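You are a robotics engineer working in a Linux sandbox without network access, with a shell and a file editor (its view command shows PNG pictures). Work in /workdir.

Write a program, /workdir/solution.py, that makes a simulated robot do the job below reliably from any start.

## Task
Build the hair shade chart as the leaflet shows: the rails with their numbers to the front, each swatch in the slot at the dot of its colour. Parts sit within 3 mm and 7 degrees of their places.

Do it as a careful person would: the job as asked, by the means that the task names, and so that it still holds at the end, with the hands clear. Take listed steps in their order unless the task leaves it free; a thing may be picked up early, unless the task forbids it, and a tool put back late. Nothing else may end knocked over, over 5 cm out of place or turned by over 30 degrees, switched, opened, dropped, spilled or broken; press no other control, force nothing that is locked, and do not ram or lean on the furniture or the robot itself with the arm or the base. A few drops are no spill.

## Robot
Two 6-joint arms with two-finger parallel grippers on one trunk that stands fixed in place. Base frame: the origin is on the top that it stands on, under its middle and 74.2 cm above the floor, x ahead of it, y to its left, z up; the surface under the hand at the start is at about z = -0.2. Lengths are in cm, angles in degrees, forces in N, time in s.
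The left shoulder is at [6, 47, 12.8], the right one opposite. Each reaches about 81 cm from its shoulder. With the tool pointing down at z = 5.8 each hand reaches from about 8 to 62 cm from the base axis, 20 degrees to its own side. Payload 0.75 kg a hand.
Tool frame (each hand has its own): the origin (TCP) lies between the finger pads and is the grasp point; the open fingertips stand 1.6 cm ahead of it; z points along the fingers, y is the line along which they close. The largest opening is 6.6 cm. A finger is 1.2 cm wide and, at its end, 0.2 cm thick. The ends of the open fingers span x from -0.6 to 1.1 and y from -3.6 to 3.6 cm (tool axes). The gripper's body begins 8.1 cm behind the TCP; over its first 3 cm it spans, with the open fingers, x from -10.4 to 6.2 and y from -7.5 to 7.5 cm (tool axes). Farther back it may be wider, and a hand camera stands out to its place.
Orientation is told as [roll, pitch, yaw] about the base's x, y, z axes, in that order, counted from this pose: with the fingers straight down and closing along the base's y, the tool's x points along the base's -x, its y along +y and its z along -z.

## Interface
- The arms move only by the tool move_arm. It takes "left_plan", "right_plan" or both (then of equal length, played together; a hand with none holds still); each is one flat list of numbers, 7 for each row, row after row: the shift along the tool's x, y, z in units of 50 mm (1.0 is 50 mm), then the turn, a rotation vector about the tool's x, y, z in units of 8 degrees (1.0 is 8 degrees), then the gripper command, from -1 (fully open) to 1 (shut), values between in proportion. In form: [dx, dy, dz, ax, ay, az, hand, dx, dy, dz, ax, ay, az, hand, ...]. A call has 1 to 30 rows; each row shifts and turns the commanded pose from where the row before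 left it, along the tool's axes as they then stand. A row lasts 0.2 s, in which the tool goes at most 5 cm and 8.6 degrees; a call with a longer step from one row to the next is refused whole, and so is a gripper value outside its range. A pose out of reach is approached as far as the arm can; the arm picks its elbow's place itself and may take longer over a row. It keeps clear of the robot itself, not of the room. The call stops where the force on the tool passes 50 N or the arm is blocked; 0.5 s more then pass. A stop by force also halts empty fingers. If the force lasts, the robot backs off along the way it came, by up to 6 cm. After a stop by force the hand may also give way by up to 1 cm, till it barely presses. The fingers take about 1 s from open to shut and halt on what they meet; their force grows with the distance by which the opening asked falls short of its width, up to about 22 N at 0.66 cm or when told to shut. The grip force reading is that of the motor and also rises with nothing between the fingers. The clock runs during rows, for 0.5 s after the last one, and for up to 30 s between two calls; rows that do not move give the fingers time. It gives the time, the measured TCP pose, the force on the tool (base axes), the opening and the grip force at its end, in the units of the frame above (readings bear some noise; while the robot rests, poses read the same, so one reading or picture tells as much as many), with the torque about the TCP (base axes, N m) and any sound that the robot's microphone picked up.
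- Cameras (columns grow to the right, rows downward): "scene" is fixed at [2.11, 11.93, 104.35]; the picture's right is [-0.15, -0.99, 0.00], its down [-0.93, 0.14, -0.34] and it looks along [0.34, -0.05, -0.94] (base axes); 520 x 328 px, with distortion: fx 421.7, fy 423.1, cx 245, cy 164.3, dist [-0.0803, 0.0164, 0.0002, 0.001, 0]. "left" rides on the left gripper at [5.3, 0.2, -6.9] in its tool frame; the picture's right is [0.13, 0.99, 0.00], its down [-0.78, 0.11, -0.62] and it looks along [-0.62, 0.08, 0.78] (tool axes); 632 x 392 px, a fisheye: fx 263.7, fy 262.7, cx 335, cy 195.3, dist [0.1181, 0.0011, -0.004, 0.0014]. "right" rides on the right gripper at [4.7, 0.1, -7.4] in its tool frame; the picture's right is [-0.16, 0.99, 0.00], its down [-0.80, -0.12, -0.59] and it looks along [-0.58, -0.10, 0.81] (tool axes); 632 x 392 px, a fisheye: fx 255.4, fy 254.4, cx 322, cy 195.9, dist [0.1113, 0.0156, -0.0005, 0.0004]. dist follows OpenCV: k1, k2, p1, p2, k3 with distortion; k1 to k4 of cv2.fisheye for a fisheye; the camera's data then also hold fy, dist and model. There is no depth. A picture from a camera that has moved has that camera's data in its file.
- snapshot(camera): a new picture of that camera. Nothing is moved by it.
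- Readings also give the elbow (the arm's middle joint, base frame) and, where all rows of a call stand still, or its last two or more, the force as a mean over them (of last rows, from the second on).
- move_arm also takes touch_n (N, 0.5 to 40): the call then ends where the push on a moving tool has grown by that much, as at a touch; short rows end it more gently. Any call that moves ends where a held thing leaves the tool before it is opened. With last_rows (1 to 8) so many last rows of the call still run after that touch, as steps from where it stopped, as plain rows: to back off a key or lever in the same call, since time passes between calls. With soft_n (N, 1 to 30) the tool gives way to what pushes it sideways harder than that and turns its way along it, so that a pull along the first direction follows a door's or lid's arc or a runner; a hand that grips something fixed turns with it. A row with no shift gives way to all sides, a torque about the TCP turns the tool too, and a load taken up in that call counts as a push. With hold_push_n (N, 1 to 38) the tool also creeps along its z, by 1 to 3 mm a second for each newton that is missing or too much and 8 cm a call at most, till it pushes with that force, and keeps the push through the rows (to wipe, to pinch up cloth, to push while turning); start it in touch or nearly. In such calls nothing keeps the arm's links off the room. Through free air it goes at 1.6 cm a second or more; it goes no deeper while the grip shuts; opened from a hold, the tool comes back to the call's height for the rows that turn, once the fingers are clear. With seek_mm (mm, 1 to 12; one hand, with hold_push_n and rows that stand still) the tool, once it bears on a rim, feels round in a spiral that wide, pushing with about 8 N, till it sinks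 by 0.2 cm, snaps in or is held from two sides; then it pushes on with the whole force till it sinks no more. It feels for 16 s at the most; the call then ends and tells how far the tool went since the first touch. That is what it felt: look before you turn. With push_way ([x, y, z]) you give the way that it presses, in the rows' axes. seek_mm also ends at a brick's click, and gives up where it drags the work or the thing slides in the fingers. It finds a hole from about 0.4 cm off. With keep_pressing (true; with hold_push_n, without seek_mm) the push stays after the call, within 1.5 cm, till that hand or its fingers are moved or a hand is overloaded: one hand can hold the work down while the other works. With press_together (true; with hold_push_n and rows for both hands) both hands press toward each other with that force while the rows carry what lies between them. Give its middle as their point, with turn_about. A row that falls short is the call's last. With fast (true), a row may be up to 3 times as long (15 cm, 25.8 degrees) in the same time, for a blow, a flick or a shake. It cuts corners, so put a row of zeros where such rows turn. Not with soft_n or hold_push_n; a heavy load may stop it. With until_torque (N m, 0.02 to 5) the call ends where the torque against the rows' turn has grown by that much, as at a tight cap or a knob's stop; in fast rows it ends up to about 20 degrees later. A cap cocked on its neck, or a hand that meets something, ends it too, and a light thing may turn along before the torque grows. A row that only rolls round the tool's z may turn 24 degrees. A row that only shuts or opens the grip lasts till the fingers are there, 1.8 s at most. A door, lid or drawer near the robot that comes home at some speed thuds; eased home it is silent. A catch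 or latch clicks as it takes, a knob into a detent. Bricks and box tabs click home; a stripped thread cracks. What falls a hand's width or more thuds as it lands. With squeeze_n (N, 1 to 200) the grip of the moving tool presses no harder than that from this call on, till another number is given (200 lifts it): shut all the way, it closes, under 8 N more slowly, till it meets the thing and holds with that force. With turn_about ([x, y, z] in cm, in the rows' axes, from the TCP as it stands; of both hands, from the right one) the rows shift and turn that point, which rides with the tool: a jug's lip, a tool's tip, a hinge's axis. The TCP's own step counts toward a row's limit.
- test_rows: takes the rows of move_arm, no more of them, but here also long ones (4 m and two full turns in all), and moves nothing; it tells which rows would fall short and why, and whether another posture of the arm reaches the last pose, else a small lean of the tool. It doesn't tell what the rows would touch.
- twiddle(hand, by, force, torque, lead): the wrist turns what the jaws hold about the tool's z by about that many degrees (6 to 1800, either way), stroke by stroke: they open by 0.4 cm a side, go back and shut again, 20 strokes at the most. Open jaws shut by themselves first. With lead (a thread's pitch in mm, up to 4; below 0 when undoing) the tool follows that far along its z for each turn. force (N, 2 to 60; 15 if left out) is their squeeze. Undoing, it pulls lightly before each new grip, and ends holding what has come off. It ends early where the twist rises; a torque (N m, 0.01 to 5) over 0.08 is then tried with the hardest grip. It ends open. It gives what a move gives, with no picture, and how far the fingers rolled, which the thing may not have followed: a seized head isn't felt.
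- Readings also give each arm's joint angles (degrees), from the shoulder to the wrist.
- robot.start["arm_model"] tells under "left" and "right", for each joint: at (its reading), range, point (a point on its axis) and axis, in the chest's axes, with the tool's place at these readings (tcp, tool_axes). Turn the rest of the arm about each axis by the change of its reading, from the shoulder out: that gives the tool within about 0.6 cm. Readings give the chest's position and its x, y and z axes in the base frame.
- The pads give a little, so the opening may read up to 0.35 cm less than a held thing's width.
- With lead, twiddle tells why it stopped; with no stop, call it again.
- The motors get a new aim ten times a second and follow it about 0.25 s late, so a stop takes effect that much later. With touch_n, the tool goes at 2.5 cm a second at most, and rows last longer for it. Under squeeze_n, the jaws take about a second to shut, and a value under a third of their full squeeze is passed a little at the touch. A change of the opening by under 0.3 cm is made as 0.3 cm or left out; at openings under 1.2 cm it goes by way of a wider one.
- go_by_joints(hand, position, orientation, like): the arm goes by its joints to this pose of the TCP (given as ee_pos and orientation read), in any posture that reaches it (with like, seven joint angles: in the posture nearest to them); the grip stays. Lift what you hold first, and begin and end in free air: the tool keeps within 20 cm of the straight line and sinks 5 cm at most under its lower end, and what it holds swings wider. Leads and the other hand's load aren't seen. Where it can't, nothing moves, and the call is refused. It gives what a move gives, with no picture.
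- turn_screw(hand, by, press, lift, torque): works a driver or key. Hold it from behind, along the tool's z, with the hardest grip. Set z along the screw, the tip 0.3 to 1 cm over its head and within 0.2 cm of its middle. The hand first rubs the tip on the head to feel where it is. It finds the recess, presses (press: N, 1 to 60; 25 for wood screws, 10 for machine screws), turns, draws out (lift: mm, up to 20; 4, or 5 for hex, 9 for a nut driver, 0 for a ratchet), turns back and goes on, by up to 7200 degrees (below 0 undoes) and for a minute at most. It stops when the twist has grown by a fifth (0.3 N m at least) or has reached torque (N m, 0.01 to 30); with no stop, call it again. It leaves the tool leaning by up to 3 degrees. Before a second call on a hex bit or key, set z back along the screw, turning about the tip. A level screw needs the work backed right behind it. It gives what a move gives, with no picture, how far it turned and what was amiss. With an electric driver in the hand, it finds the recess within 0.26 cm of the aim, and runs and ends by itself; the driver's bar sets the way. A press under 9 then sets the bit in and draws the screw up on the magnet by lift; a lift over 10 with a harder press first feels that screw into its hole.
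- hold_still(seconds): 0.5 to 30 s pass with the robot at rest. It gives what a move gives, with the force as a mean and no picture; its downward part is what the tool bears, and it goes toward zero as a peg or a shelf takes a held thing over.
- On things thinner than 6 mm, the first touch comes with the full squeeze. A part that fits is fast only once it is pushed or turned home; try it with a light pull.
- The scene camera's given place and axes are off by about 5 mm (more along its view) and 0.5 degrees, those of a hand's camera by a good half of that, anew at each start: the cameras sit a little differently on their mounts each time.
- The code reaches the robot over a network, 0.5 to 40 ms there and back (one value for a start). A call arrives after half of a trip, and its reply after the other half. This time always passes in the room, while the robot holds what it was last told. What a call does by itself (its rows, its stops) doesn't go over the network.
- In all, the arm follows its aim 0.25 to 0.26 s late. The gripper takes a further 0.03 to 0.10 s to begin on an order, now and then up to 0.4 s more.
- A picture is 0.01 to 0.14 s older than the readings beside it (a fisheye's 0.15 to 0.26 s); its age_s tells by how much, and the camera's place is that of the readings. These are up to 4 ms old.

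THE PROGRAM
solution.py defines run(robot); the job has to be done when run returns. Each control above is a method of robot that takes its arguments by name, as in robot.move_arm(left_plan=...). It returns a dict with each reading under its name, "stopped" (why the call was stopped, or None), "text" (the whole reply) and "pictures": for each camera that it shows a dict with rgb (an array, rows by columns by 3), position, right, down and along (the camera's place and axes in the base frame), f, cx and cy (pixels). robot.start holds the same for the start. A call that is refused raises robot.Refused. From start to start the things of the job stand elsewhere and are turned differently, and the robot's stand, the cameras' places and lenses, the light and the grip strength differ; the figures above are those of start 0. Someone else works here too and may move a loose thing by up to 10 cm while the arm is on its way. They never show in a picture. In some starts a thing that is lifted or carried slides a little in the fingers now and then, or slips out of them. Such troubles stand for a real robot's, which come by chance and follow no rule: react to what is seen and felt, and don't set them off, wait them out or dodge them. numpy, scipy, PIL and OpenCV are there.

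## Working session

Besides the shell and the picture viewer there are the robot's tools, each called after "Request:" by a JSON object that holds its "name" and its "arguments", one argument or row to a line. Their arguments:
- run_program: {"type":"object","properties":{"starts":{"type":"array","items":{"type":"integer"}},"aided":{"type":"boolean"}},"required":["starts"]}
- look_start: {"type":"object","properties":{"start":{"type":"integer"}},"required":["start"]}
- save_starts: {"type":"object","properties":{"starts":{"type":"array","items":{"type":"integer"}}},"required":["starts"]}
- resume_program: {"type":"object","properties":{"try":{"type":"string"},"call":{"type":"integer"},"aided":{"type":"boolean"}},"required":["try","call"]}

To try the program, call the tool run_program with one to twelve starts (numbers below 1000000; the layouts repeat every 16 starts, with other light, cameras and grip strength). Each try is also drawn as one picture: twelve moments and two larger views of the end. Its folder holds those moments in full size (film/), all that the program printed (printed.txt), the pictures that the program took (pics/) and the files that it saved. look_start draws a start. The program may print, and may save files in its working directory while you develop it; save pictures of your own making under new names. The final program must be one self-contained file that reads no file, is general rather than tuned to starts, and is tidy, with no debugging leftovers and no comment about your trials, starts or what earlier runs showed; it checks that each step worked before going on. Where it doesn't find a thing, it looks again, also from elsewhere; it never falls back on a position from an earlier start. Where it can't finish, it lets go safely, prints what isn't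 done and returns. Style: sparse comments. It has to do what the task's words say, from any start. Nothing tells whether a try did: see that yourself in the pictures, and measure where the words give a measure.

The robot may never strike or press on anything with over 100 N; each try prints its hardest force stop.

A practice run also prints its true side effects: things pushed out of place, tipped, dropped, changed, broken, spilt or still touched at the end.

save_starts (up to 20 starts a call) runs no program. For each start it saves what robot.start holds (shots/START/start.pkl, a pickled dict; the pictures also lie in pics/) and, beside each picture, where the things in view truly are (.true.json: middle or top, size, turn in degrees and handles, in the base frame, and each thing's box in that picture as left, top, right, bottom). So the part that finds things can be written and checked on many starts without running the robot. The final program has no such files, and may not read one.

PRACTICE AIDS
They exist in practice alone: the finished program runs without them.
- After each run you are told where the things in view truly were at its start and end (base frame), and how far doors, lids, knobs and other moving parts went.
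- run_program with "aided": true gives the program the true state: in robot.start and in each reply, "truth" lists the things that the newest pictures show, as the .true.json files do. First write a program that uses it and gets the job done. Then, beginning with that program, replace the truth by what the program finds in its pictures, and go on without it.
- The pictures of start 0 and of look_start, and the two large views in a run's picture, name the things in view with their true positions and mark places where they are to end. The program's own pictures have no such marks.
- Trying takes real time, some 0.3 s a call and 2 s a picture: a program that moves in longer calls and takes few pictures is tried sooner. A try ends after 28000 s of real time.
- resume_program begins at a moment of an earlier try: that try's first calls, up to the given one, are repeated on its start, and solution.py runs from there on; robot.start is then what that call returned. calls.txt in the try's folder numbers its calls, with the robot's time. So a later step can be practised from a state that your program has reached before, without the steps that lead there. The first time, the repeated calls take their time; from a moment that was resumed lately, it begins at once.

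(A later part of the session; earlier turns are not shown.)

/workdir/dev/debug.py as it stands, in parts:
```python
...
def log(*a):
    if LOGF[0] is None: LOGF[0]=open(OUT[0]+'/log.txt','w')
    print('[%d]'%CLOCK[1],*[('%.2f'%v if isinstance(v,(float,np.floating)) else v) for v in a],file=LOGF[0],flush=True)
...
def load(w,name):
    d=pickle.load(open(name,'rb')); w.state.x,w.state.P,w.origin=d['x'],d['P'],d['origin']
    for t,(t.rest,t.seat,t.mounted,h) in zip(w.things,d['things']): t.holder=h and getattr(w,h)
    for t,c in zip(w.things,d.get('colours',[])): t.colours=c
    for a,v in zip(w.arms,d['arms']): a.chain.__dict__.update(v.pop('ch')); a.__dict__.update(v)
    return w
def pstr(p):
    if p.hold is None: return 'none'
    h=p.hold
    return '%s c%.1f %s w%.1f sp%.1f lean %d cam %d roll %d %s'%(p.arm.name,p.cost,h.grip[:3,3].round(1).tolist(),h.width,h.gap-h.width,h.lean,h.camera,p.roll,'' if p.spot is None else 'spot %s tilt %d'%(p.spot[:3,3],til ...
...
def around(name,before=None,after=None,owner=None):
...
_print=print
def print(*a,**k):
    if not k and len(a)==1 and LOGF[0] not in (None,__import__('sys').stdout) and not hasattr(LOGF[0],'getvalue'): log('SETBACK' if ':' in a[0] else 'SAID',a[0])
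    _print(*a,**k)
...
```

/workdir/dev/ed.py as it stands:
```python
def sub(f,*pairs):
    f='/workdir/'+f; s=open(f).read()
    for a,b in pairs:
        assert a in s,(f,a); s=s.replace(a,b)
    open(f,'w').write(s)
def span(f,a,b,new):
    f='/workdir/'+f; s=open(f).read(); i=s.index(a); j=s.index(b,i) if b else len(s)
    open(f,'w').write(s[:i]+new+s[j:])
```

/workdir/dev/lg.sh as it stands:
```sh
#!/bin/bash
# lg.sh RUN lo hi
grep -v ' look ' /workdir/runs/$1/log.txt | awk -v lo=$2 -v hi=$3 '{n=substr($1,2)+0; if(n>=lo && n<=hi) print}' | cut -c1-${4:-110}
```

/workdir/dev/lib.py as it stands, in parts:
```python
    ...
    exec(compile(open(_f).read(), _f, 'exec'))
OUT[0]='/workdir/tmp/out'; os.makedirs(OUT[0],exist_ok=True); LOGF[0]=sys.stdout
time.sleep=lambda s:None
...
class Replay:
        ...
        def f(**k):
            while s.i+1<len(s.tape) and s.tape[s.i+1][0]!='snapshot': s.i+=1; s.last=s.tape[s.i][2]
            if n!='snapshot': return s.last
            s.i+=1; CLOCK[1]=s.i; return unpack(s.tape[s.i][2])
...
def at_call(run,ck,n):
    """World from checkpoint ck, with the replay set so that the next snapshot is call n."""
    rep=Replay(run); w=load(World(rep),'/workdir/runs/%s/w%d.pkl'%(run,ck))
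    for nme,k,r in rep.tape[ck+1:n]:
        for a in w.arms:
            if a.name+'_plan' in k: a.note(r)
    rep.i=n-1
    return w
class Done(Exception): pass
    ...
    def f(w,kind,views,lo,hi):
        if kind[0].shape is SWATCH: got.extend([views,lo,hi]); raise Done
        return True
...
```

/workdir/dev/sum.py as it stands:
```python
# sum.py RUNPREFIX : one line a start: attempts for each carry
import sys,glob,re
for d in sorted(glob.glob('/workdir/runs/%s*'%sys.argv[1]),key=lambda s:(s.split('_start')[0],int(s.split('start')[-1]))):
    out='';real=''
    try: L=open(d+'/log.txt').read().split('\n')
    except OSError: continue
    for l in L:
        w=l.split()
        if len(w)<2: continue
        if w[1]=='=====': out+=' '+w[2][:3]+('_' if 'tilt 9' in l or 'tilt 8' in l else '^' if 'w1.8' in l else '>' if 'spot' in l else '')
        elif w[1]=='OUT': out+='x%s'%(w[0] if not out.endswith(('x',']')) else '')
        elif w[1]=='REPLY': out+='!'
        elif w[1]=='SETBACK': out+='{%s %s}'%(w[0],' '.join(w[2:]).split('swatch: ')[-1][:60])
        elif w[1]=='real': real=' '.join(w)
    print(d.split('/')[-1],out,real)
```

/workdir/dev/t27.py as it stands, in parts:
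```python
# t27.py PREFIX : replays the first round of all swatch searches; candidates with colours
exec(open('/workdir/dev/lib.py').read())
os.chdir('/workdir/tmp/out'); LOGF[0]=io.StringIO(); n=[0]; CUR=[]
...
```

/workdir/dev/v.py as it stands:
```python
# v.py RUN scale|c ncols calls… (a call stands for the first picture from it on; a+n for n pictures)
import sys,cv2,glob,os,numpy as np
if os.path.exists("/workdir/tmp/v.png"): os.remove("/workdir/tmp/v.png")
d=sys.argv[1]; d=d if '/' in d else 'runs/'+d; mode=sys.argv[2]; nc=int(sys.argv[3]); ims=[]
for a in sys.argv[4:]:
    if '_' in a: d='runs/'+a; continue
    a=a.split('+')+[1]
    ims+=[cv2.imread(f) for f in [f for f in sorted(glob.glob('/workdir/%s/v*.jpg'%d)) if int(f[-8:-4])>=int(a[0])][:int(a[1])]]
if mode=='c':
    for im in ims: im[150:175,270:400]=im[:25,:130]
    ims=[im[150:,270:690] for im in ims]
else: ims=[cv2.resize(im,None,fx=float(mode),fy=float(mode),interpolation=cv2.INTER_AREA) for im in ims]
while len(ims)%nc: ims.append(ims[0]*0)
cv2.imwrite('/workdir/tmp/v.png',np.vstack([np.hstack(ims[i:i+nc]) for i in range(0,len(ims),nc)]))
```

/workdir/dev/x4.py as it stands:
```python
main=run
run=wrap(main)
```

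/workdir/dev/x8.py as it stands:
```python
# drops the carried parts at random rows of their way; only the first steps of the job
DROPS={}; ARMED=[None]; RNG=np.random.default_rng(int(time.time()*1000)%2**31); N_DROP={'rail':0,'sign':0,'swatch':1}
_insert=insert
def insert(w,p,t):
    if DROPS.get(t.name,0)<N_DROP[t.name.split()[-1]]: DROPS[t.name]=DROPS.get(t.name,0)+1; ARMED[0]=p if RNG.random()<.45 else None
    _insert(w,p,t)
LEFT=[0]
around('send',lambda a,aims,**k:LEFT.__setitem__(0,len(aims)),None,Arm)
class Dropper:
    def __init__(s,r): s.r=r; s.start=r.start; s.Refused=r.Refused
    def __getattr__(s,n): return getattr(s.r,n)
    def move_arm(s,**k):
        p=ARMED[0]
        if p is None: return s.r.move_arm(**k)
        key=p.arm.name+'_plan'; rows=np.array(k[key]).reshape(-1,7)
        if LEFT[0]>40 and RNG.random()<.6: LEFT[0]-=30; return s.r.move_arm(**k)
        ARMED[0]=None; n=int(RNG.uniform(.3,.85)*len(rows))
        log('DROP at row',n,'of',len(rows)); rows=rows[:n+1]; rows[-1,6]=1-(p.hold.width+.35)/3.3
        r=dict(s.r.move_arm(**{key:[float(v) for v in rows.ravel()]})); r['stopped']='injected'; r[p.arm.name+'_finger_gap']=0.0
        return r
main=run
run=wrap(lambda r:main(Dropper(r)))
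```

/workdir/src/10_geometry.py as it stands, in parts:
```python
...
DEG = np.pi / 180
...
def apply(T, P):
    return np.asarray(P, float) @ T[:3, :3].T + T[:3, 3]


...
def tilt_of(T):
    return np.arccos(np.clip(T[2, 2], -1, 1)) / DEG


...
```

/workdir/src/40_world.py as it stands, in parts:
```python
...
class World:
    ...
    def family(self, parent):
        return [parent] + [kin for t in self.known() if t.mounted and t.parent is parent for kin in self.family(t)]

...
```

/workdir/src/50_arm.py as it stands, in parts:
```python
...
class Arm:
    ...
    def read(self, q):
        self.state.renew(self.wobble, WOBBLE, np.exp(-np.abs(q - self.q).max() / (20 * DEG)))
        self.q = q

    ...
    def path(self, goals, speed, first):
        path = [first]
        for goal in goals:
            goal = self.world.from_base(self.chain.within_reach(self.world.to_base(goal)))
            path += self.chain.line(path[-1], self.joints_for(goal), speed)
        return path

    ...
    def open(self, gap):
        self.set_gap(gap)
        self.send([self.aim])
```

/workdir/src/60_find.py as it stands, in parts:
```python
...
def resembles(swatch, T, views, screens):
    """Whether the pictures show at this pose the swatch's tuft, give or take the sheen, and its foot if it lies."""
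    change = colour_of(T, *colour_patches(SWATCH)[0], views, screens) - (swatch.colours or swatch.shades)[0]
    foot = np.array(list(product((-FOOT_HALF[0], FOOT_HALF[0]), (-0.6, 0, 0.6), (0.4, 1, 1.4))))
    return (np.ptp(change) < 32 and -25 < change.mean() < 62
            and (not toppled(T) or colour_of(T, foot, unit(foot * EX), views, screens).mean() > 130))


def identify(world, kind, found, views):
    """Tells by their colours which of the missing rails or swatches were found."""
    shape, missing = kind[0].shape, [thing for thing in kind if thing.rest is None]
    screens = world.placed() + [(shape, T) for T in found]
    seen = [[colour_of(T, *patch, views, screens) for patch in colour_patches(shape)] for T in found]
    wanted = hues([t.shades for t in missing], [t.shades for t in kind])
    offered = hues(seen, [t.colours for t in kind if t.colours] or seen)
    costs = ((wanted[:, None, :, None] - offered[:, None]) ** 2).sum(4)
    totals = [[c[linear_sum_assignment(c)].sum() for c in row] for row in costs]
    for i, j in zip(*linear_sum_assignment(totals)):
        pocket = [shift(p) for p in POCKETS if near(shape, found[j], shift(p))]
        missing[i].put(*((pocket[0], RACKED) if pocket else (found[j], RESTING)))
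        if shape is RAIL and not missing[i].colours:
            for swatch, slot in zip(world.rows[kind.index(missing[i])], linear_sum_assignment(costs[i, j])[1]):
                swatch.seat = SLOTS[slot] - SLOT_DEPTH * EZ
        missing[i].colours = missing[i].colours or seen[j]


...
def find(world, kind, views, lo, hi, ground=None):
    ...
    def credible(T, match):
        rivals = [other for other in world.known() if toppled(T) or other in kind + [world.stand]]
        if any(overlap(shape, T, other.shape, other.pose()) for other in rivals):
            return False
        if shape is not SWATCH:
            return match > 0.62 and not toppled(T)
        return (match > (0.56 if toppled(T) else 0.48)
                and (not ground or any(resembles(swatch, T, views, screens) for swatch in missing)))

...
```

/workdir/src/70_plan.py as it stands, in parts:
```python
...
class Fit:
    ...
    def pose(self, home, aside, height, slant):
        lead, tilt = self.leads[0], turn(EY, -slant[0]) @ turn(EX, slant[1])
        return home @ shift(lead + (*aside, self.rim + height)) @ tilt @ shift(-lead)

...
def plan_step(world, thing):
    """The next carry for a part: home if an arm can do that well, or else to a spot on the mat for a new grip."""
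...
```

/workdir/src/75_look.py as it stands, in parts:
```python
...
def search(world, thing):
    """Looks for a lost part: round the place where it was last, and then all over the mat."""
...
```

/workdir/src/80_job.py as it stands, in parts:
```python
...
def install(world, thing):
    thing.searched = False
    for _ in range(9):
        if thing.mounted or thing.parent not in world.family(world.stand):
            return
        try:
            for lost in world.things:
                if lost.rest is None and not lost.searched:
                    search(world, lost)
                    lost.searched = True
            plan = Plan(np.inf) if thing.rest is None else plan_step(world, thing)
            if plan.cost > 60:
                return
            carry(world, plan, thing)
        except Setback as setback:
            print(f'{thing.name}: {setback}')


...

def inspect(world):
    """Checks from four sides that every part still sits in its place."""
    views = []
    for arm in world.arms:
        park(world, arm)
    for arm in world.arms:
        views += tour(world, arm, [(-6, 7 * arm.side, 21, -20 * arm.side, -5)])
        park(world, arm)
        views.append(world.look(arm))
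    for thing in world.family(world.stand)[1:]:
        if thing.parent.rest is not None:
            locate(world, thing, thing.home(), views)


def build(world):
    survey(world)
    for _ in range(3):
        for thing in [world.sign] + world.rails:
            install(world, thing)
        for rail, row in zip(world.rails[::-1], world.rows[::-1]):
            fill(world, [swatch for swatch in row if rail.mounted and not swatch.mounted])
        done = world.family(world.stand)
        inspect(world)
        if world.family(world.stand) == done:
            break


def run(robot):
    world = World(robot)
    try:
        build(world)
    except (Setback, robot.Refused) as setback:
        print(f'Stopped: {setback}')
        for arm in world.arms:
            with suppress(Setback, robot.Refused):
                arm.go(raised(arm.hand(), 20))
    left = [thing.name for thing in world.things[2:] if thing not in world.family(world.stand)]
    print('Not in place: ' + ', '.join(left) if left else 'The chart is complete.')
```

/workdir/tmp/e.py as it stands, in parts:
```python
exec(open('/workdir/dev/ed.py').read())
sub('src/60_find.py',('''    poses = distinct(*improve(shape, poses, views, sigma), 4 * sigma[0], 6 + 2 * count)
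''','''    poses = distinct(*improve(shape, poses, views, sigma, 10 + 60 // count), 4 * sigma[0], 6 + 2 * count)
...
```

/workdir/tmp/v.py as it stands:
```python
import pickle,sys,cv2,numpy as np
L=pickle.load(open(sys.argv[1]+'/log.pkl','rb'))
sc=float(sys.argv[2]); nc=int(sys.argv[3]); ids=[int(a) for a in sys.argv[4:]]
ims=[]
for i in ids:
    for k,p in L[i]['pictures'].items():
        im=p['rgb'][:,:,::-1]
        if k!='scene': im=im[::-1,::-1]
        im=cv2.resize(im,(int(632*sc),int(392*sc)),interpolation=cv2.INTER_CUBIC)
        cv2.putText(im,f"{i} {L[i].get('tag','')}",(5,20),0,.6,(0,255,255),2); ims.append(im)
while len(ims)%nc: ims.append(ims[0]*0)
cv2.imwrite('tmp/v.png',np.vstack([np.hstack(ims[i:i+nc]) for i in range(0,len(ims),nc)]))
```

```bash
cd /workdir && python3 - <<'E'
import sys; sys.path.insert(0,'dev')
from ed import *
sub('src/60_find.py',
('(swatch.colours or swatch.shades)[0]','swatch.colours[0]'),
('(not ground or any(resembles(swatch, T, views, screens) for swatch in missing)))','any(not swatch.colours or resembles(swatch, T, views, screens) for swatch in missing))'))
E
cat > dev/t28.py <<'E'
# t28.py PREFIX [calls]: replays the first round of swatch searches with the first colours; what is found and the plan
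exec(open('/workdir/dev/lib.py').read())
os.chdir('/workdir/tmp/out'); LOGF[0]=io.StringIO(); n=[0]
def _bt(*a):
    n[0]+=1
    if n[0]>1: raise Done
around('tour',_bt)
M=[]
around('identify',lambda w,k,*a:M.extend(t for t in k if t.rest is None))
for d in sorted(glob.glob('/workdir/runs/%s*'%sys.argv[1])):
    first=pickle.load(open(min(glob.glob(d+'/w*.pkl'),key=lambda f:int(f.split('/w')[-1][:-4])),'rb'))['colours']
    for l in open(d+'/log.txt'):
        if 'SEARCH' in l and 'swatch' in l:
            run_,ck=d.split('/')[-1],int(l[1:l.index(']')]); n[0]=0; M.clear()
            if len(sys.argv)>2 and str(ck) not in sys.argv[2:]: continue
            w=at_call(run_,ck,ck+1); t=[t for t in w.things if t.name in l][0]; t.last=np.array(l.split('[')[-1].strip(']\n').split(),float)
            for x,c in zip(w.things,first): x.colours=c
            t0=time.time()
            try: search(w,t)
            except (Done,IndexError): pass
            _print(run_,ck,t.name,'%.0fs'%(time.time()-t0))
            for x in M:
                if x.rest is not None:
                    t0=time.time(); p=plan_step(w,x); _print('    ',x.name[:5],apply(x.pose(),(0,0,1.5)),'%d'%tilt_of(x.pose()),pstr(p),'side %d'%(np.arcsin(p.hold.grip[1,2])/DEG) if p.hold else '','%.0fs'%(time.time()-t0))
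E
export OMP_NUM_THREADS=1
(python3 dev/t28.py 028_start156 238 457 544 606 675 740; python3 dev/t28.py 028_start157 163 213 335 446 530 586 768) > tmp/b1.txt 2>&1 &
(python3 dev/t28.py 028_start158 ; python3 dev/t28.py 028_start159) > tmp/b2.txt 2>&1; wait; cat tmp/b1.txt tmp/b2.txt
```

```text
028_start156 238 blue swatch 7s
     blue  [-4.22 -3.24  3.83] 91 right c3.3 [0.0, 0.0, 1.5] w1.8 sp0.7 lean 0 cam 1 roll 0 spot [-11.50  -5.00   0.62] tilt 90 side 20 1s
028_start156 457 pink swatch 7s
     pink  [  0.16 -15.71   0.63] 89 right c4.6 [-0.0, 0.0, 5.5] w2.5 sp0.7 lean 14 cam -1 roll 0 spot [-9.38  0.12  0.62] tilt 90 side -20 1s
028_start156 544 brown swatch 7s
028_start156 606 brown swatch 7s
     pink  [  0.19 -15.68   0.55] 88 right c3.6 [-0.0, 0.0, 5.5] w2.5 sp1.3 lean 14 cam 1 roll 0 spot [-8.50 -2.00  0.62] tilt 90 side -20 1s
028_start156 675 brown swatch 6s
028_start156 740 gold swatch 7s
     gold  [ -2.51 -25.94   0.71] 84 right c2.5 [0.0, 0.0, 1.5] w1.8 sp1.3 lean 0 cam -1 roll 0 spot [-9.38 -4.12  0.62] tilt 90 side 20 1s
028_start157 163 purple swatch 7s
028_start157 213 purple swatch 6s
028_start157 335 blue swatch 7s
     blue  [-0.95  2.78  6.55] 128 left c2.2 [0.2, 0.0, 5.5] w2.5 sp1.3 lean 14 cam -1 roll 0 spot [-11.50  -2.00   0.00] tilt 0 side 0 0s
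028_start157 446 green swatch 6s
     gold  [  7.26 -19.68   1.51] 87 right c3.6 [0.2, 0.0, 1.5] w1.8 sp0.7 lean 14 cam 1 roll 0 spot [-11.50  -5.00   0.62] tilt 90 side 0 1s
     green [  4.73 -22.73   1.00] 77 right c2.4 [0.0, 0.0, 1.5] w1.8 sp1.3 lean 0 cam -1 roll 0 spot [-9.38  0.12  0.62] tilt 90 side -20 1s
028_start157 530 grey swatch 7s
     grey  [  2.50 -17.73   1.52] 116 right c5.0 [-0.1, 0.0, 1.5] w1.8 sp0.7 lean 28 cam 1 roll 0 spot [-9.38 -4.12  0.62] tilt 90 side 20 1s
028_start157 586 orange swatch 7s
     orang [-7.61  0.73  3.30] 124 right c0.3 [0.2, 0.0, 1.5] w1.8 sp1.3 lean -28 cam -1 roll 0 spot [-9.38 -4.12  0.62] tilt 90 side 0 1s
028_start157 768 brown swatch 6s
     brown [ -4.24 -14.06   0.56] 92 right c4.5 [0.2, 0.0, 5.5] w2.5 sp0.7 lean -14 cam -1 roll 0 spot [-11.50  -5.00   0.62] tilt 90 side 0 1s
028_start158 186 blue swatch 7s
     blue  [-10.67   0.34   0.68] 94 right c-0.2 [0.1, 0.0, 1.5] w1.8 sp1.3 lean -42 cam -1 roll 0 spot [-11.50  -2.00   0.00] tilt 0 side 0 0s
028_start158 317 green swatch 7s
     green [ -4.68 -14.83   0.71] 75 right c1.6 [0.1, 0.0, 1.5] w1.8 sp0.7 lean -42 cam 1 roll 0 spot [-11.50  -2.00   0.00] tilt 0 side 0 0s
028_start158 385 grey swatch 6s
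     grey  [  8.84 -23.85   1.50] 0 right c2.0 [0.0, 0.0, 4.6] w1.2 sp1.0 lean 10 cam 1 roll 7  side 0 0s
028_start158 427 red swatch 6s
     red s [ -2.58 -20.80   0.71] 94 right c3.1 [0.0, 0.0, 1.5] w1.8 sp1.3 lean 0 cam -1 roll 0 spot [-11.50   1.00   0.62] tilt 90 side -20 1s
     cream [  0.98 -17.68   1.52] 0 right c-0.3 [0.0, 0.0, 2.1] w1.2 sp1.0 lean 10 cam 1 roll 3  side 0 0s
028_start158 499 yellow swatch 7s
028_start158 587 pink swatch 7s
     pink  [ -7.41 -15.52   0.76] 99 right c1.6 [0.2, 0.0, 5.5] w2.5 sp1.3 lean 14 cam 1 roll 0 spot [-11.50  -5.00   0.62] tilt 90 side 0 1s
028_start158 624 pink swatch 7s
     pink  [-9.87  2.04  0.29] 88 left c-0.7 [0.3, 0.0, 1.5] w1.8 sp0.7 lean 0 cam 1 roll 0 spot [-11.50  -5.00   0.62] tilt 90 side 0 1s
028_start158 646 pink swatch 7s
     pink  [-9.92  1.99  0.37] 80 left c3.4 [0.2, 0.0, 5.5] w2.5 sp0.7 lean 14 cam -1 roll 0 spot [-11.50  -2.00   0.00] tilt 0 side 0 0s
028_start158 723 cream swatch 6s
028_start158 743 gold swatch 6s
028_start158 813 cream swatch 6s
028_start158 828 cream swatch 6s
028_start159 177 purple swatch 7s
     purpl [  3.75 -19.70   1.27] 70 right c-0.6 [0.2, 0.0, 1.5] w1.8 sp1.3 lean -28 cam -1 roll 0 spot [-11.50  -5.00   0.62] tilt 90 side 0 1s
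     green [  5.98 -19.56   3.05] 11 right c2.1 [0.0, 0.0, 4.6] w1.2 sp1.0 lean 10 cam 1 roll 9  side 0 0s
028_start159 193 green swatch 6s
028_start159 369 green swatch 6s
028_start159 417 black swatch 6s
     black [  8.84 -23.85   1.50] 0 right c-0.9 [0.0, 0.0, 2.1] w1.2 sp1.0 lean 10 cam 1 roll 0  side 0 0s
028_start159 451 cream swatch 6s
     cream [  8.84 -38.31   1.50] 0 right c-0.3 [0.0, 0.0, 2.1] w1.2 sp1.0 lean 10 cam 1 roll 3  side 0 0s
028_start159 466 cream swatch 5s
     cream [  8.84 -38.31   1.50] 0 right c-0.3 [0.0, 0.0, 2.1] w1.2 sp1.0 lean 10 cam 1 roll 3  side 0 0s
028_start159 490 red swatch 7s
     red s [ -2.99 -14.15   1.48] 0 right c0.1 [0.0, 0.0, 2.1] w1.2 sp1.0 lean 10 cam 1 roll 5  side 0 0s
028_start159 592 cream swatch 7s
028_start159 758 gold swatch 7s
     gold  [ -5.03 -16.25   0.67] 92 right c-0.1 [0.3, 0.0, 1.5] w1.8 sp0.7 lean 0 cam -1 roll 0 spot [-11.50  -5.00   0.62] tilt 90 side 0 1s
```

```bash
cd /workdir && bash dev/lg.sh 028_start158 597 650 170; ls runs/028_start158/v06[0-4]*.jpg | xargs -n1 basename | tr '\n' ' '
```

```text
[598] FOUND [ -8.85 -15.03   0.76  21.95  93.62  -9.91]
[598] ===== pink swatch right c23.1 [0.2, 0.0, 1.5] w1.8 sp0.7 lean 28 cam 1 roll 0 spot [-11.50  -5.00   0.62] tilt 90
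[602]   go [-0.07  0.25  0.04] [0.7, -2.7, 0.5]
[603]   go [-0.08  0.12  0.18] [0.3, 1.9, 1.8]
[604]   go [-0.09  0.30  0.15] [0.3, 4.1, 3.1]
[607]   go [ 0.13 -0.36 -0.28] [-0.2, -0.6, -2.6]
[608] watch 1.68 0.84 [ 0.01  0.21 -0.05  0.84 -0.31 -0.20]
[611] watch 1.68 0.82 [ 0.00  0.22 -0.11 -2.02 -0.19 -0.26]
[612]   go [ 0.12 -0.09  0.03] [-0.2, 1.6, 0.5]
[613]   go [-0.03  0.09 -0.07] [0.5, -0.1, 2.3]
[615]   go [-0.08 -0.02 -0.30] [0.3, 0.2, -1.5]
[617] placed pink AWAY 0.78 [ 0.07  0.08 -0.03 -0.23  0.20 -0.70] alt 0.59 [ 0.02  0.12 -0.37] st [-0.00 -0.05  0.04]
[617] ===== pink swatch left c0.0 [0.1, 0.0, 1.5] w1.8 sp1.3 lean 42 cam -1 roll 0 spot [-11.50  -2.00   0.00] tilt 0
[624]   go [-0.07 -0.02  0.07] [0.5, 0.4, -1.2]
[624] SETBACK pink swatch: the pink swatch is not where it was
[624] SEARCH pink swatch [-11.58  -5.03]
[637] FOUND [ -9.84   0.69  -0.21 -58.47  51.51  75.31]
[637] ===== pink swatch right c0.6 [0.2, 0.0, 1.5] w1.8 sp0.7 lean -14 cam 1 roll 0 spot [-11.50  -5.00   0.62] tilt 90
[641]   go [-0.59 -2.62  0.13] [-2.6, -6.4, -0.3]
[642]   go [-0.64 -2.60  0.13] [-2.1, -6.1, -0.5]
[643]   go [-0.73 -2.86 -0.13] [-1.1, -0.1, 0.8]
[646]   go [-0.29 -0.81  0.02] [1.1, 2.0, -1.4]
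[646] SETBACK pink swatch: the fingers missed it
[646] SEARCH pink swatch [-10.01   0.35]
v0601.jpg v0606.jpg v0608.jpg v0611.jpg v0616.jpg v0617.jpg v0622.jpg v0629.jpg v0631.jpg v0633.jpg v0635.jpg v0637.jpg v0639.jpg v0649.jpg 
```

```bash
cd /workdir && python3 dev/v.py 028_start158 0.5 3 616 617 622 629 633 639
```

```text
(no output)
```

View /workdir/tmp/v.png

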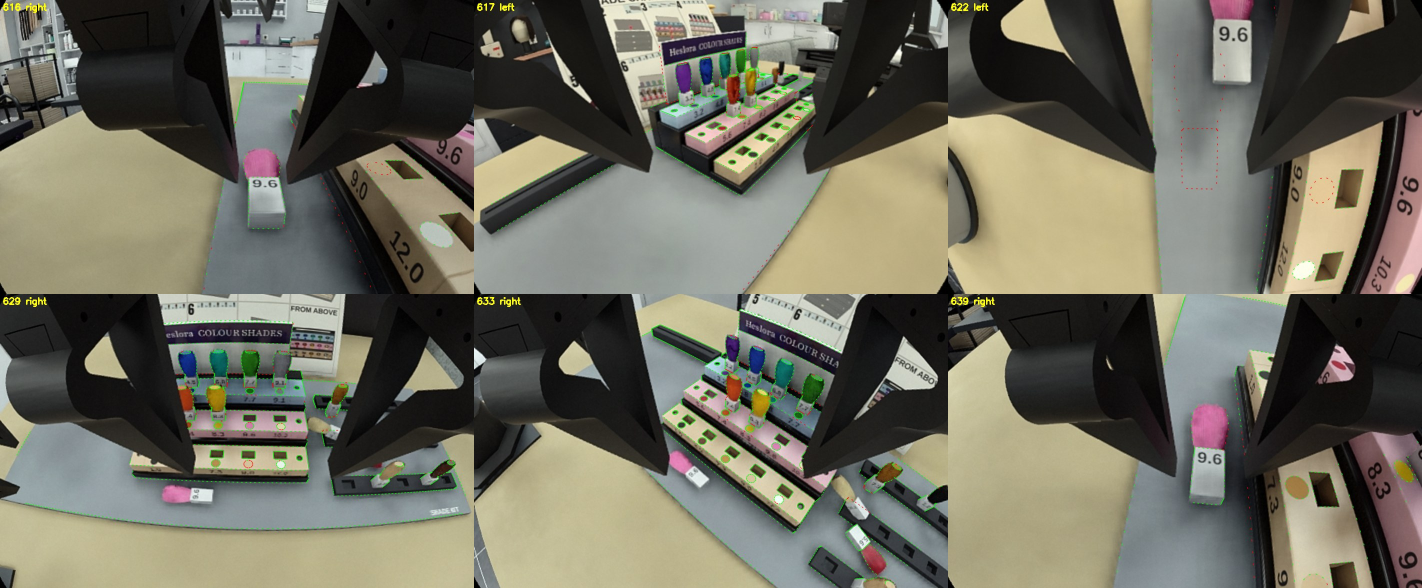

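```bash
cd /workdir && export OMP_NUM_THREADS=1 && sed 's/^M=\[\]/M=[]\naround("resembles",None,lambda r,s,T,v,sc:_print("res",r,T[:3,3],colour_of(T, *colour_patches(SWATCH)[0], v, sc)-s.colours[0]))\naround("scan",None,lambda r,*a:[_print("%.2f"%m,T[:3,3],[o.name for o in w.known() if overlap(SWATCH,T,o.shape,o.pose())]) for T,m in r[:3]])/' dev/t28.py > tmp/t.py && python3 tmp/t.py 028_start159 592 193; python3 tmp/t.py 028_start156 544 740;  python3 tmp/t.py 028_start158 499 723
```

```text
0.84 [  6.25 -19.90   1.65] ['purple swatch']
0.68 [  1.93 -19.86   1.59] ['purple swatch']
0.49 [16.71 -9.89  0.19] ['bench']
028_start159 193 green swatch 7s
0.78 [  0.59 -16.83   0.74] ['bench']
0.76 [  6.33 -19.48   1.94] ['black swatch']
0.72 [ -5.01 -13.28   3.80] []
res True [ -5.01 -13.28   3.80] [ 57.00  54.00  50.00]
028_start159 592 cream swatch 7s
     cream [ -5.19 -11.79   3.80] 89 right c2.2 [0.2, 0.0, 5.5] w2.5 sp1.3 lean -14 cam 1 roll 0 spot [-11.50  -2.00   0.00] tilt 0 side 0 0s
0.84 [ -8.21 -23.84  -0.00] ['bench', 'beige swatch']
0.75 [ -1.18 -15.61   1.61] ['pink swatch']
0.72 [  9.68 -24.94  -0.11] ['bench']
res False [ -2.58 -15.36   1.70] [  5.00  11.50  11.00]
028_start156 544 brown swatch 7s
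0.83 [ -2.44 -15.49   1.22] []
0.72 [ -1.88 -27.33   1.01] []
0.67 [  9.57 -20.06   0.08] ['bench']
res False [ -2.44 -15.49   1.22] [-8.00 -4.00 34.00]
res True [ -1.88 -27.33   1.01] [ 46.00  48.00  46.00]
028_start156 740 gold swatch 7s
     gold  [ -2.45 -25.99   0.64] 104 right c1.7 [-0.0, 0.0, 1.5] w1.8 sp1.3 lean 14 cam 1 roll 0 spot [-11.50  -5.00   0.62] tilt 90 side 20 1s
0.78 [ -2.06 -15.09   0.49] ['red swatch']
0.62 [  8.35 -16.78   1.58] ['bench']
0.54 [  4.12 -12.62   7.37] ['cool rail']
028_start158 499 yellow swatch 6s
0.83 [ -2.01 -19.45   0.59] ['red swatch']
0.61 [  8.37 -17.07   1.38] ['bench']
0.53 [  4.00 -12.54   6.90] ['cool rail']
028_start158 723 cream swatch 7s
```

```bash
cd /workdir && grep -H "=====" runs/01[5-9]*/log.txt runs/02[0-7]*/log.txt | sed 's/runs\///; s/\/log.txt:/ /' | awk '{c=substr($7,2)+0; if(c>7) print $1,$2,$4,$5,$6,$7}' | sort -k6.2 -n | tail -30
```

```text
021_start120 [242] cool rail left c9.6
022_start124 [292] cool rail left c29.0
```

```bash
cd /workdir && python3 dev/sum.py 022 | cut -c1-400
```

```text
022_start124  hea nat{[81] natural rail: injected} nat!{[104] natural rail: injected} natx[132]x war{[169] warm rail: injected} war{[185] warm rail: the warm rail is not where it was} war{[210] warm rail: injected} war coo{[255] cool rail: injected} coo{[281] cool rail: injected} coo!{[308] cool rail: stopped in row 22 (left hand): the held thing lef}{[380] Not in place: cool rail, black swatch, b
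022_start125  hea nat{[82] natural rail: injected} nat{[125] natural rail: injected} war!{[209] warm rail: injected} war{[232] warm rail: injected} war{[252] warm rail: the hand is blocked} war{[257] warm rail: the hand is blocked} war{[260] warm rail: the hand is blocked} war{[264] warm rail: the warm rail is not where it was} coo{[349] cool rail: injected} coo{[372] cool rail: injected} coo{[414
022_start126  hea nat{[80] natural rail: injected} nat{[113] natural rail: injected} natx[143]x war{[173] warm rail: the cool rail is not where it was} war{[197] warm rail: injected} war{[226] warm rail: injected} war coo{[276] cool rail: injected} coo{[305] cool rail: injected} coo{[347] Not in place: black swatch, brown swatch, gold swatch, beige} [347] real 1208 cpu 251 mb 512
022_start127  hea nat{[80] natural rail: injected} nat{[106] natural rail: injected} natx[137] war!{[165] warm rail: injected} war{[180] warm rail: the warm rail is not where it was} war{[203] warm rail: injected} warx[231] coo{[266] cool rail: injected} coo{[289] cool rail: injected} coo{[326] Not in place: black swatch, brown swatch, gold swatch, beige} [326] real 1203 cpu 226 mb 573
022_start129  hea nat{[75] natural rail: injected} nat{[98] natural rail: injected} war{[186] warm rail: injected} war{[209] warm rail: injected} warx[239] coo{[268] cool rail: injected} coo{[296] cool rail: injected} coo{[337] Not in place: natural rail, black swatch, brown swatch, gold} [337] real 1373 cpu 350 mb 648
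```

```bash
cd /workdir && python3 - <<'E'
import sys; sys.path.insert(0,'dev')
from ed import *
sub('src/60_find.py',('change.mean() < 62','change.mean() < 68'))
sub('src/80_job.py',('plan.cost > 60','plan.cost > 25'),
('''        done = world.family(world.stand)
        inspect(world)
        if world.family(world.stand) == done:
            break
''','''        inspect(world)
        if not undone(world):
            break
'''),
('''def build(world):''','''def undone(world):
    return [thing.name for thing in world.things[2:] if thing not in world.family(world.stand)]


def build(world):'''),
('''    left = [thing.name for thing in world.things[2:] if thing not in world.family(world.stand)]
    print('Not in place: ' + ', '.join(left) if left else''','''    print('Not in place: ' + ', '.join(undone(world)) if undone(world) else'''))
sub('dev/x8.py',('ARMED[0]=p if RNG.random()<.45 else None','ARMED[0]=p if RNG.random()<.4 and DROPS.get(0,0)<3 else None; DROPS[0]=DROPS.get(0,0)+(ARMED[0] is not None)'),
('RNG.uniform(.3,.85)','RNG.uniform(.1,.85)'))
E
python3 dev/lint.py; export OMP_NUM_THREADS=1; python3 dev/smoke.py dev/x4.py 008_start1 | tail -1; bash dev/mk.sh dev/x8.py; df -h /workdir | tail -1; du -sh runs
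```

```text
unused def __lt__
unused global set()
unused attr set()
The chart is complete.
/dev/vda        252G   13G   69G  16% /
11G	runs
```

Request:
{"name": "run_program", "arguments": {
  "starts": [160,161,162,163,164,165],
  "aided": true
}}

```text
start 160: the program ran to its end; ended at 1785 s after 821 calls; force stops 0; side effects: none; picture: runs/029_start160/film.png
truly, at the start (base frame, cm): header sign middle [45.9, 39.4, 5.9], turned 96.0 degrees; natural shade rail middle [38.5, 39.6, 1.4], turned 88.0 degrees; hair swatch middle [37.3, -13.0, 4.1], turned 96.0 degrees; hair swatch middle [29.8, -23.3, 4.1], turned -84.0 degrees; hair swatch middle [38.2, -22.5, 4.1], turned 91.0 degrees; hair swatch middle [28.8, -13.8, 4.1], turned -84.0 degrees; hair swatch middle [38.7, -27.2, 4.1], turned -84.0 degrees; warm shade rail middle [29.1, 39.0, 1.4], turned 96.0 degrees; hair swatch middle [45.7, -12.1, 4.1], turned 96.0 degrees; hair swatch middle [45.2, -7.4, 4.1], turned 96.0 degrees; hair swatch middle [29.3, -18.5, 4.1], turned -84.0 degrees; hair swatch middle [30.3, -28.0, 4.1], turned -84.0 degrees; hair swatch middle [39.7, -16.6, 4.1], turned 94.0 degrees; cool shade rail middle [22.2, 38.4, 1.4], turned -84.0 degrees; hair swatch middle [46.6, -21.6, 4.1], turned 96.0 degrees; hair swatch middle [28.4, -9.0, 4.1], turned -84.0 degrees
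truly, at the end (base frame, cm): header sign middle [43.2, 11.3, 11.1], turned 96.0 degrees; natural shade rail middle [29.7, 10.1, 2.8], turned -84.0 degrees; hair swatch middle [29.2, 18.9, 6.0], turned 96.0 degrees; hair swatch middle [29.7, 14.5, 6.0], turned -84.0 degrees; hair swatch middle [30.1, 10.1, 6.0], turned 96.0 degrees; hair swatch middle [30.5, 5.8, 6.0], turned -84.0 degrees; hair swatch middle [31.0, 1.4, 6.0], turned -84.0 degrees; warm shade rail middle [34.6, 10.6, 4.8], turned -84.0 degrees; hair swatch middle [34.2, 19.4, 8.0], turned 96.0 degrees; hair swatch middle [34.6, 15.0, 8.0], turned 96.0 degrees; hair swatch middle [35.0, 10.6, 8.0], turned 95.0 degrees; hair swatch middle [35.5, 6.3, 8.0], turned -84.0 degrees; hair swatch middle [35.9, 1.9, 8.0], turned 95.0 degrees; cool shade rail middle [39.5, 11.1, 6.8], turned -84.0 degrees; hair swatch middle [39.1, 19.8, 10.0], turned 96.0 degrees; hair swatch middle [39.6, 15.5, 10.0], turned -84.0 degrees
grey swatch: injected
orange swatch: injected
yellow swatch: injected
yellow swatch: the yellow swatch is not where it was
yellow swatch: the fingers missed it
The chart is complete.

start 161: the program ran to its end; ended at 2138 s after 892 calls; force stops 0; side effects: none; picture: runs/029_start161/film.png
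truly, at the start (base frame, cm): header sign middle [43.7, 38.6, 5.3], turned 96.0 degrees; natural shade rail middle [37.5, 38.1, 0.9], turned 106.0 degrees; hair swatch middle [37.5, -18.3, 3.5], turned 96.0 degrees; hair swatch middle [29.7, -23.7, 3.5], turned -84.0 degrees; hair swatch middle [40.5, -25.5, 3.5], turned -110.0 degrees; hair swatch middle [28.8, -14.4, 3.5], turned -84.0 degrees; hair swatch middle [45.2, -12.8, 3.5], turned 96.0 degrees; warm shade rail middle [30.4, 37.5, 0.9], turned 98.0 degrees; hair swatch middle [48.6, -25.6, 3.5], turned 89.0 degrees; hair swatch middle [37.9, -22.9, 3.5], turned -84.0 degrees; hair swatch middle [29.2, -19.0, 3.5], turned -84.0 degrees; hair swatch middle [30.1, -28.3, 3.5], turned -84.0 degrees; hair swatch middle [36.6, -9.0, 3.5], turned 96.0 degrees; cool shade rail middle [22.4, 36.6, 0.9], turned -84.0 degrees; hair swatch middle [46.1, -22.1, 3.5], turned -84.0 degrees; hair swatch middle [28.3, -9.8, 3.5], turned -84.0 degrees
truly, at the end (base frame, cm): header sign middle [42.7, 10.1, 10.3], turned 96.0 degrees; natural shade rail middle [29.5, 8.7, 2.2], turned -84.0 degrees; hair swatch middle [29.0, 17.3, 5.3], turned 96.0 degrees; hair swatch middle [29.4, 13.0, 5.3], turned -84.0 degrees; hair swatch middle [29.9, 8.7, 5.3], turned -84.0 degrees; hair swatch middle [30.4, 4.5, 5.3], turned -83.0 degrees; hair swatch middle [30.9, 0.2, 5.3], turned 96.0 degrees; warm shade rail middle [34.4, 9.2, 4.2], turned -84.0 degrees; hair swatch middle [33.9, 17.8, 7.2], turned 96.0 degrees; hair swatch middle [34.3, 13.5, 7.2], turned -84.0 degrees; hair swatch middle [34.8, 9.3, 7.2], turned -84.0 degrees; hair swatch middle [35.2, 5.0, 7.2], turned -84.0 degrees; hair swatch middle [35.7, 0.8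, 7.2], turned 96.0 degrees; cool shade rail middle [39.2, 9.8, 6.1], turned -84.0 degrees; hair swatch middle [38.8, 18.4, 9.2], turned -84.0 degrees; hair swatch middle [39.2, 14.1, 9.2], turned -84.0 degrees
warm rail: the warm rail is not where it was
teal swatch: injected
purple swatch: injected
green swatch: injected
Not in place: green swatch

start 162: the program ran to its end; ended at 1399 s after 639 calls; force stops 0; side effects: none; picture: runs/029_start162/film.png
truly, at the start (base frame, cm): header sign middle [44.4, 34.1, 5.3], turned -83.0 degrees; natural shade rail middle [30.5, 30.5, 0.9], turned 96.0 degrees; hair swatch middle [41.0, -33.5, 3.5], turned 97.0 degrees; hair swatch middle [32.0, -29.8, 3.5], turned -83.0 degrees; hair swatch middle [39.2, -19.3, 3.5], turned -83.0 degrees; hair swatch middle [30.8, -20.4, 3.5], turned -83.0 degrees; hair swatch middle [44.8, -14.1, 3.5], turned 98.0 degrees; warm shade rail middle [36.6, 33.1, 0.9], turned 97.0 degrees; hair swatch middle [38.6, -14.6, 3.5], turned 97.0 degrees; hair swatch middle [38.1, -27.9, 3.5], turned -90.0 degrees; hair swatch middle [31.4, -25.1, 3.5], turned -83.0 degrees; hair swatch middle [32.6, -34.5, 3.5], turned -83.0 degrees; hair swatch middle [47.5, -18.3, 3.5], turned -83.0 degrees; cool shade rail middle [22.8, 31.4, 0.9], turned -83.0 degrees; hair swatch middle [47.2, -33.9, 3.5], turned 87.0 degrees; hair swatch middle [30.2, -15.7, 3.5], turned -83.0 degrees
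truly, at the end (base frame, cm): header sign middle [44.1, 5.0, 10.5], turned -82.0 degrees; natural shade rail middle [30.7, 3.0, 2.2], turned -82.0 degrees; hair swatch middle [29.8, 11.7, 5.4], turned 98.0 degrees; hair swatch middle [30.5, 7.3, 5.4], turned -81.0 degrees; hair swatch middle [31.1, 3.0, 5.4], turned -81.0 degrees; hair swatch middle [31.7, -1.3, 5.4], turned -81.0 degrees; hair swatch middle [32.4, -5.6, 5.4], turned 98.0 degrees; warm shade rail middle [35.6, 3.7, 4.2], turned -82.0 degrees; hair swatch middle [34.7, 12.4, 7.3], turned 98.0 degrees; hair swatch middle [35.4, 8.1, 7.3], turned 98.0 degrees; hair swatch middle [36.0, 3.7, 7.3], turned -82.0 degrees; hair swatch middle [36.7, -0.6, 7.3], turned -82.0 degrees; hair swatch middle [37.3, -4.9, 7.3], turned -82.0 degrees; cool shade rail middle [40.6, 4.5, 6.2], turned -82.0 degrees; hair swatch middle [39.7, 13.2, 9.3], turned 98.0 degrees; hair swatch middle [40.3, 8.9, 9.3], turned -82.0 degrees
purple swatch: injected
grey swatch: injected
orange swatch: injected
The chart is complete.

start 163: the program ran to its end; ended at 1681 s after 735 calls; force stops 0; side effects: none; picture: runs/029_start163/film.png
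truly, at the start (base frame, cm): header sign middle [36.7, 26.9, 5.1], turned 102.0 degrees; natural shade rail middle [31.3, 24.8, 0.9], turned 93.0 degrees; hair swatch middle [37.2, -28.6, 3.4], turned 102.0 degrees; hair swatch middle [30.4, -34.8, 3.4], turned -78.0 degrees; hair swatch middle [35.3, -19.8, 3.4], turned 102.0 degrees; hair swatch middle [28.4, -25.9, 3.4], turned -78.0 degrees; hair swatch middle [39.2, -37.5, 3.4], turned 102.0 degrees; warm shade rail middle [22.9, 23.8, 0.9], turned 102.0 degrees; hair swatch middle [44.7, -36.0, 3.4], turned 108.0 degrees; hair swatch middle [44.1, -22.5, 3.4], turned -78.0 degrees; hair swatch middle [29.4, -30.3, 3.4], turned -78.0 degrees; hair swatch middle [31.3, -39.2, 3.4], turned -78.0 degrees; hair swatch middle [46.0, -31.3, 3.4], turned -79.0 degrees; cool shade rail middle [16.4, 22.4, 0.9], turned -78.0 degrees; hair swatch middle [36.3, -24.2, 3.4], turned 102.0 degrees; hair swatch middle [27.5, -21.5, 3.4], turned -78.0 degrees
truly, at the end (base frame, cm): header sign middle [39.1, -0.6, 10.0], turned 102.0 degrees; natural shade rail middle [26.6, -3.3, 2.2], turned -78.0 degrees; hair swatch middle [25.3, 4.8, 5.1], turned -78.0 degrees; hair swatch middle [26.1, 0.8, 5.1], turned -78.0 degrees; hair swatch middle [27.0, -3.2, 5.1], turned 102.0 degrees; hair swatch middle [27.9, -7.3, 5.1], turned -78.0 degrees; hair swatch middle [28.7, -11.4, 5.1], turned 102.0 degrees; warm shade rail middle [31.2, -2.4, 4.1], turned -78.0 degrees; hair swatch middle [34.1, -16.9, 1.1], turned -93.0 degrees; hair swatch middle [30.7, 1.8, 7.0], turned -78.0 degrees; hair swatch middle [31.5, -2.3, 7.0], turned -78.0 degrees; hair swatch middle [32.4, -6.3, 7.0], turned -78.0 degrees; hair swatch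 middle [33.3, -10.4, 7.0], turned -78.0 degrees; cool shade rail middle [35.8, -1.3, 5.9], turned -78.0 degrees; hair swatch middle [34.4, 6.9, 8.9], turned 102.0 degrees; hair swatch middle [35.3, 2.9, 8.9], turned -78.0 degrees
teal swatch: injected
red swatch: injected
black swatch: injected
red swatch: the red swatch is not where it was
Not in place: red swatch

start 164: the program ran to its end; ended at 3416 s after 1032 calls; force stops 0; side effects: none; picture: runs/029_start164/film.png
truly, at the start (base frame, cm): header sign middle [37.0, 28.7, 5.4], turned 99.0 degrees; natural shade rail middle [31.5, 24.8, 1.2], turned -84.0 degrees; hair swatch middle [45.8, -34.7, 3.6], turned 99.0 degrees; hair swatch middle [29.5, -32.8, 3.6], turned -81.0 degrees; hair swatch middle [43.7, -21.5, 3.6], turned 99.0 degrees; hair swatch middle [28.1, -24.0, 3.6], turned -81.0 degrees; hair swatch middle [44.4, -25.9, 3.6], turned 101.0 degrees; warm shade rail middle [25.5, 25.3, 1.2], turned -81.0 degrees; hair swatch middle [35.3, -33.3, 3.6], turned 111.0 degrees; hair swatch middle [38.0, -35.9, 3.6], turned -81.0 degrees; hair swatch middle [28.8, -28.4, 3.6], turned -81.0 degrees; hair swatch middle [30.2, -37.2, 3.6], turned -81.0 degrees; hair swatch middle [35.2, -18.3, 3.6], turned 101.0 degrees; cool shade rail middle [19.0, 24.2, 1.2], turned -81.0 degrees; hair swatch middle [42.2, -30.7, 3.6], turned -75.0 degrees; hair swatch middle [27.4, -19.6, 3.6], turned -81.0 degrees
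truly, at the end (base frame, cm): header sign middle [32.4, 28.3, 2.3], turned 98.0 degrees; natural shade rail middle [31.5, 24.8, 1.2], turned -84.0 degrees; hair swatch middle [45.8, -34.7, 3.6], turned 99.0 degrees; hair swatch middle [29.5, -32.8, 3.6], turned -81.0 degrees; hair swatch middle [43.7, -21.5, 3.6], turned 99.0 degrees; hair swatch middle [28.1, -24.0, 3.6], turned -81.0 degrees; hair swatch middle [44.4, -25.9, 3.6], turned 101.0 degrees; warm shade rail middle [32.1, -1.0, 4.3], turned -81.0 degrees; hair swatch middle [31.2, 7.1, 7.3], turned 99.0 degrees; hair swatch middle [38.6, -41.0, 1.4], turned 99.0 degrees; hair swatch middle [32.5, -1.0, 7.3], turned -81.0 degrees; hair swatch middle [33.1, -5.0, 7.3], turned -81.0 degrees; hair swatch middle [33.8, -9.1, 7.3], turned 99.0 degrees; cool shade rail middle [36.7, -0.3, 6.2], turned -81.0 degrees; hair swatch middle [35.8, 7.8, 9.1], turned -81.0 degrees; hair swatch middle [36.4, 3.8, 9.1], turned -81.0 degrees
header sign: stopped in row 5 (left hand): the held thing left the tool; the commanded pose is now the measured one
grey swatch: injected
orange swatch: injected
pink swatch: stopped in row 6 (right hand): the held thing left the tool; the commanded pose is now the measured one
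orange swatch: the orange swatch is not where it was
Not in place: header sign, natural rail, black swatch, brown swatch, gold swatch, beige swatch, white swatch, orange swatch, grey swatch

start 165: the program ran to its end; ended at 2121 s after 910 calls; force stops 0; side effects: none; picture: runs/029_start165/film.png
truly, at the start (base frame, cm): header sign middle [49.8, 32.1, 5.6], turned 85.0 degrees; natural shade rail middle [41.8, 31.1, 1.1], turned -93.0 degrees; hair swatch middle [40.0, -33.9, 3.8], turned -95.0 degrees; hair swatch middle [23.6, -27.6, 3.8], turned -95.0 degrees; hair swatch middle [33.4, -14.2, 3.8], turned -93.0 degrees; hair swatch middle [24.6, -18.1, 3.8], turned -95.0 degrees; hair swatch middle [41.3, -19.7, 3.8], turned 85.0 degrees; warm shade rail middle [35.0, 33.5, 1.1], turned -95.0 degrees; hair swatch middle [40.9, -24.5, 3.8], turned -95.0 degrees; hair swatch middle [38.2, -27.2, 3.8], turned -103.0 degrees; hair swatch middle [24.1, -22.9, 3.8], turned -95.0 degrees; hair swatch middle [23.2, -32.3, 3.8], turned -95.0 degrees; hair swatch middle [32.0, -28.4, 3.8], turned -99.0 degrees; cool shade rail middle [28.1, 34.2, 1.1], turned -95.0 degrees; hair swatch middle [33.0, -18.9, 3.8], turned -95.0 degrees; hair swatch middle [25.0, -13.4, 3.8], turned -95.0 degrees
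truly, at the end (base frame, cm): header sign middle [43.4, 3.7, 10.8], turned 85.0 degrees; natural shade rail middle [30.0, 5.0, 2.5], turned -95.0 degrees; hair swatch middle [31.2, 13.7, 5.7], turned -96.0 degrees; hair swatch middle [30.8, 9.4, 5.7], turned -95.0 degrees; hair swatch middle [30.4, 5.0, 5.7], turned -95.0 degrees; hair swatch middle [30.0, 0.7, 5.7], turned -96.0 degrees; hair swatch middle [29.6, -3.7, 5.7], turned 85.0 degrees; warm shade rail middle [34.9, 4.7, 4.5], turned -95.0 degrees; hair swatch middle [36.1, 13.3, 7.6], turned 85.0 degrees; hair swatch middle [35.7, 9.0, 7.6], turned -95.0 degrees; hair swatch middle [35.3, 4.6, 7.6], turned -95.0 degrees; hair swatch middle [34.9, 0.3, 7.6], turned -96.0 degrees; hair swatch middle [34.5, -4.1, 7.6], turned -95.0 degrees; cool shade rail middle [39.9, 4.2, 6.5], turned -96.0 degrees; hair swatch middle [41.2, 12.8, 9.6], turned -96.0 degrees; hair swatch middle [40.7, 8.5, 9.6], turned 84.0 degrees
header sign: the header sign is not where it was
header sign: the header sign is not where it was
header sign: the header sign is not where it was
header sign: the header sign is not where it was
header sign: the header sign is not where it was
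header sign: the header sign is not where it was
header sign: the header sign is not where it was
blue swatch: injected
grey swatch: injected
grey swatch: the fingers missed it
grey swatch: the hand is blocked
grey swatch: the hand is blocked
grey swatch: the hand is blocked
grey swatch: stopped in row 21 (right hand): the force on the tool changed by as much as was asked (hand on the other arm); the commanded pose now lies on the row's line, as far along as the tool got
red swatch: injected
The chart is complete.
```

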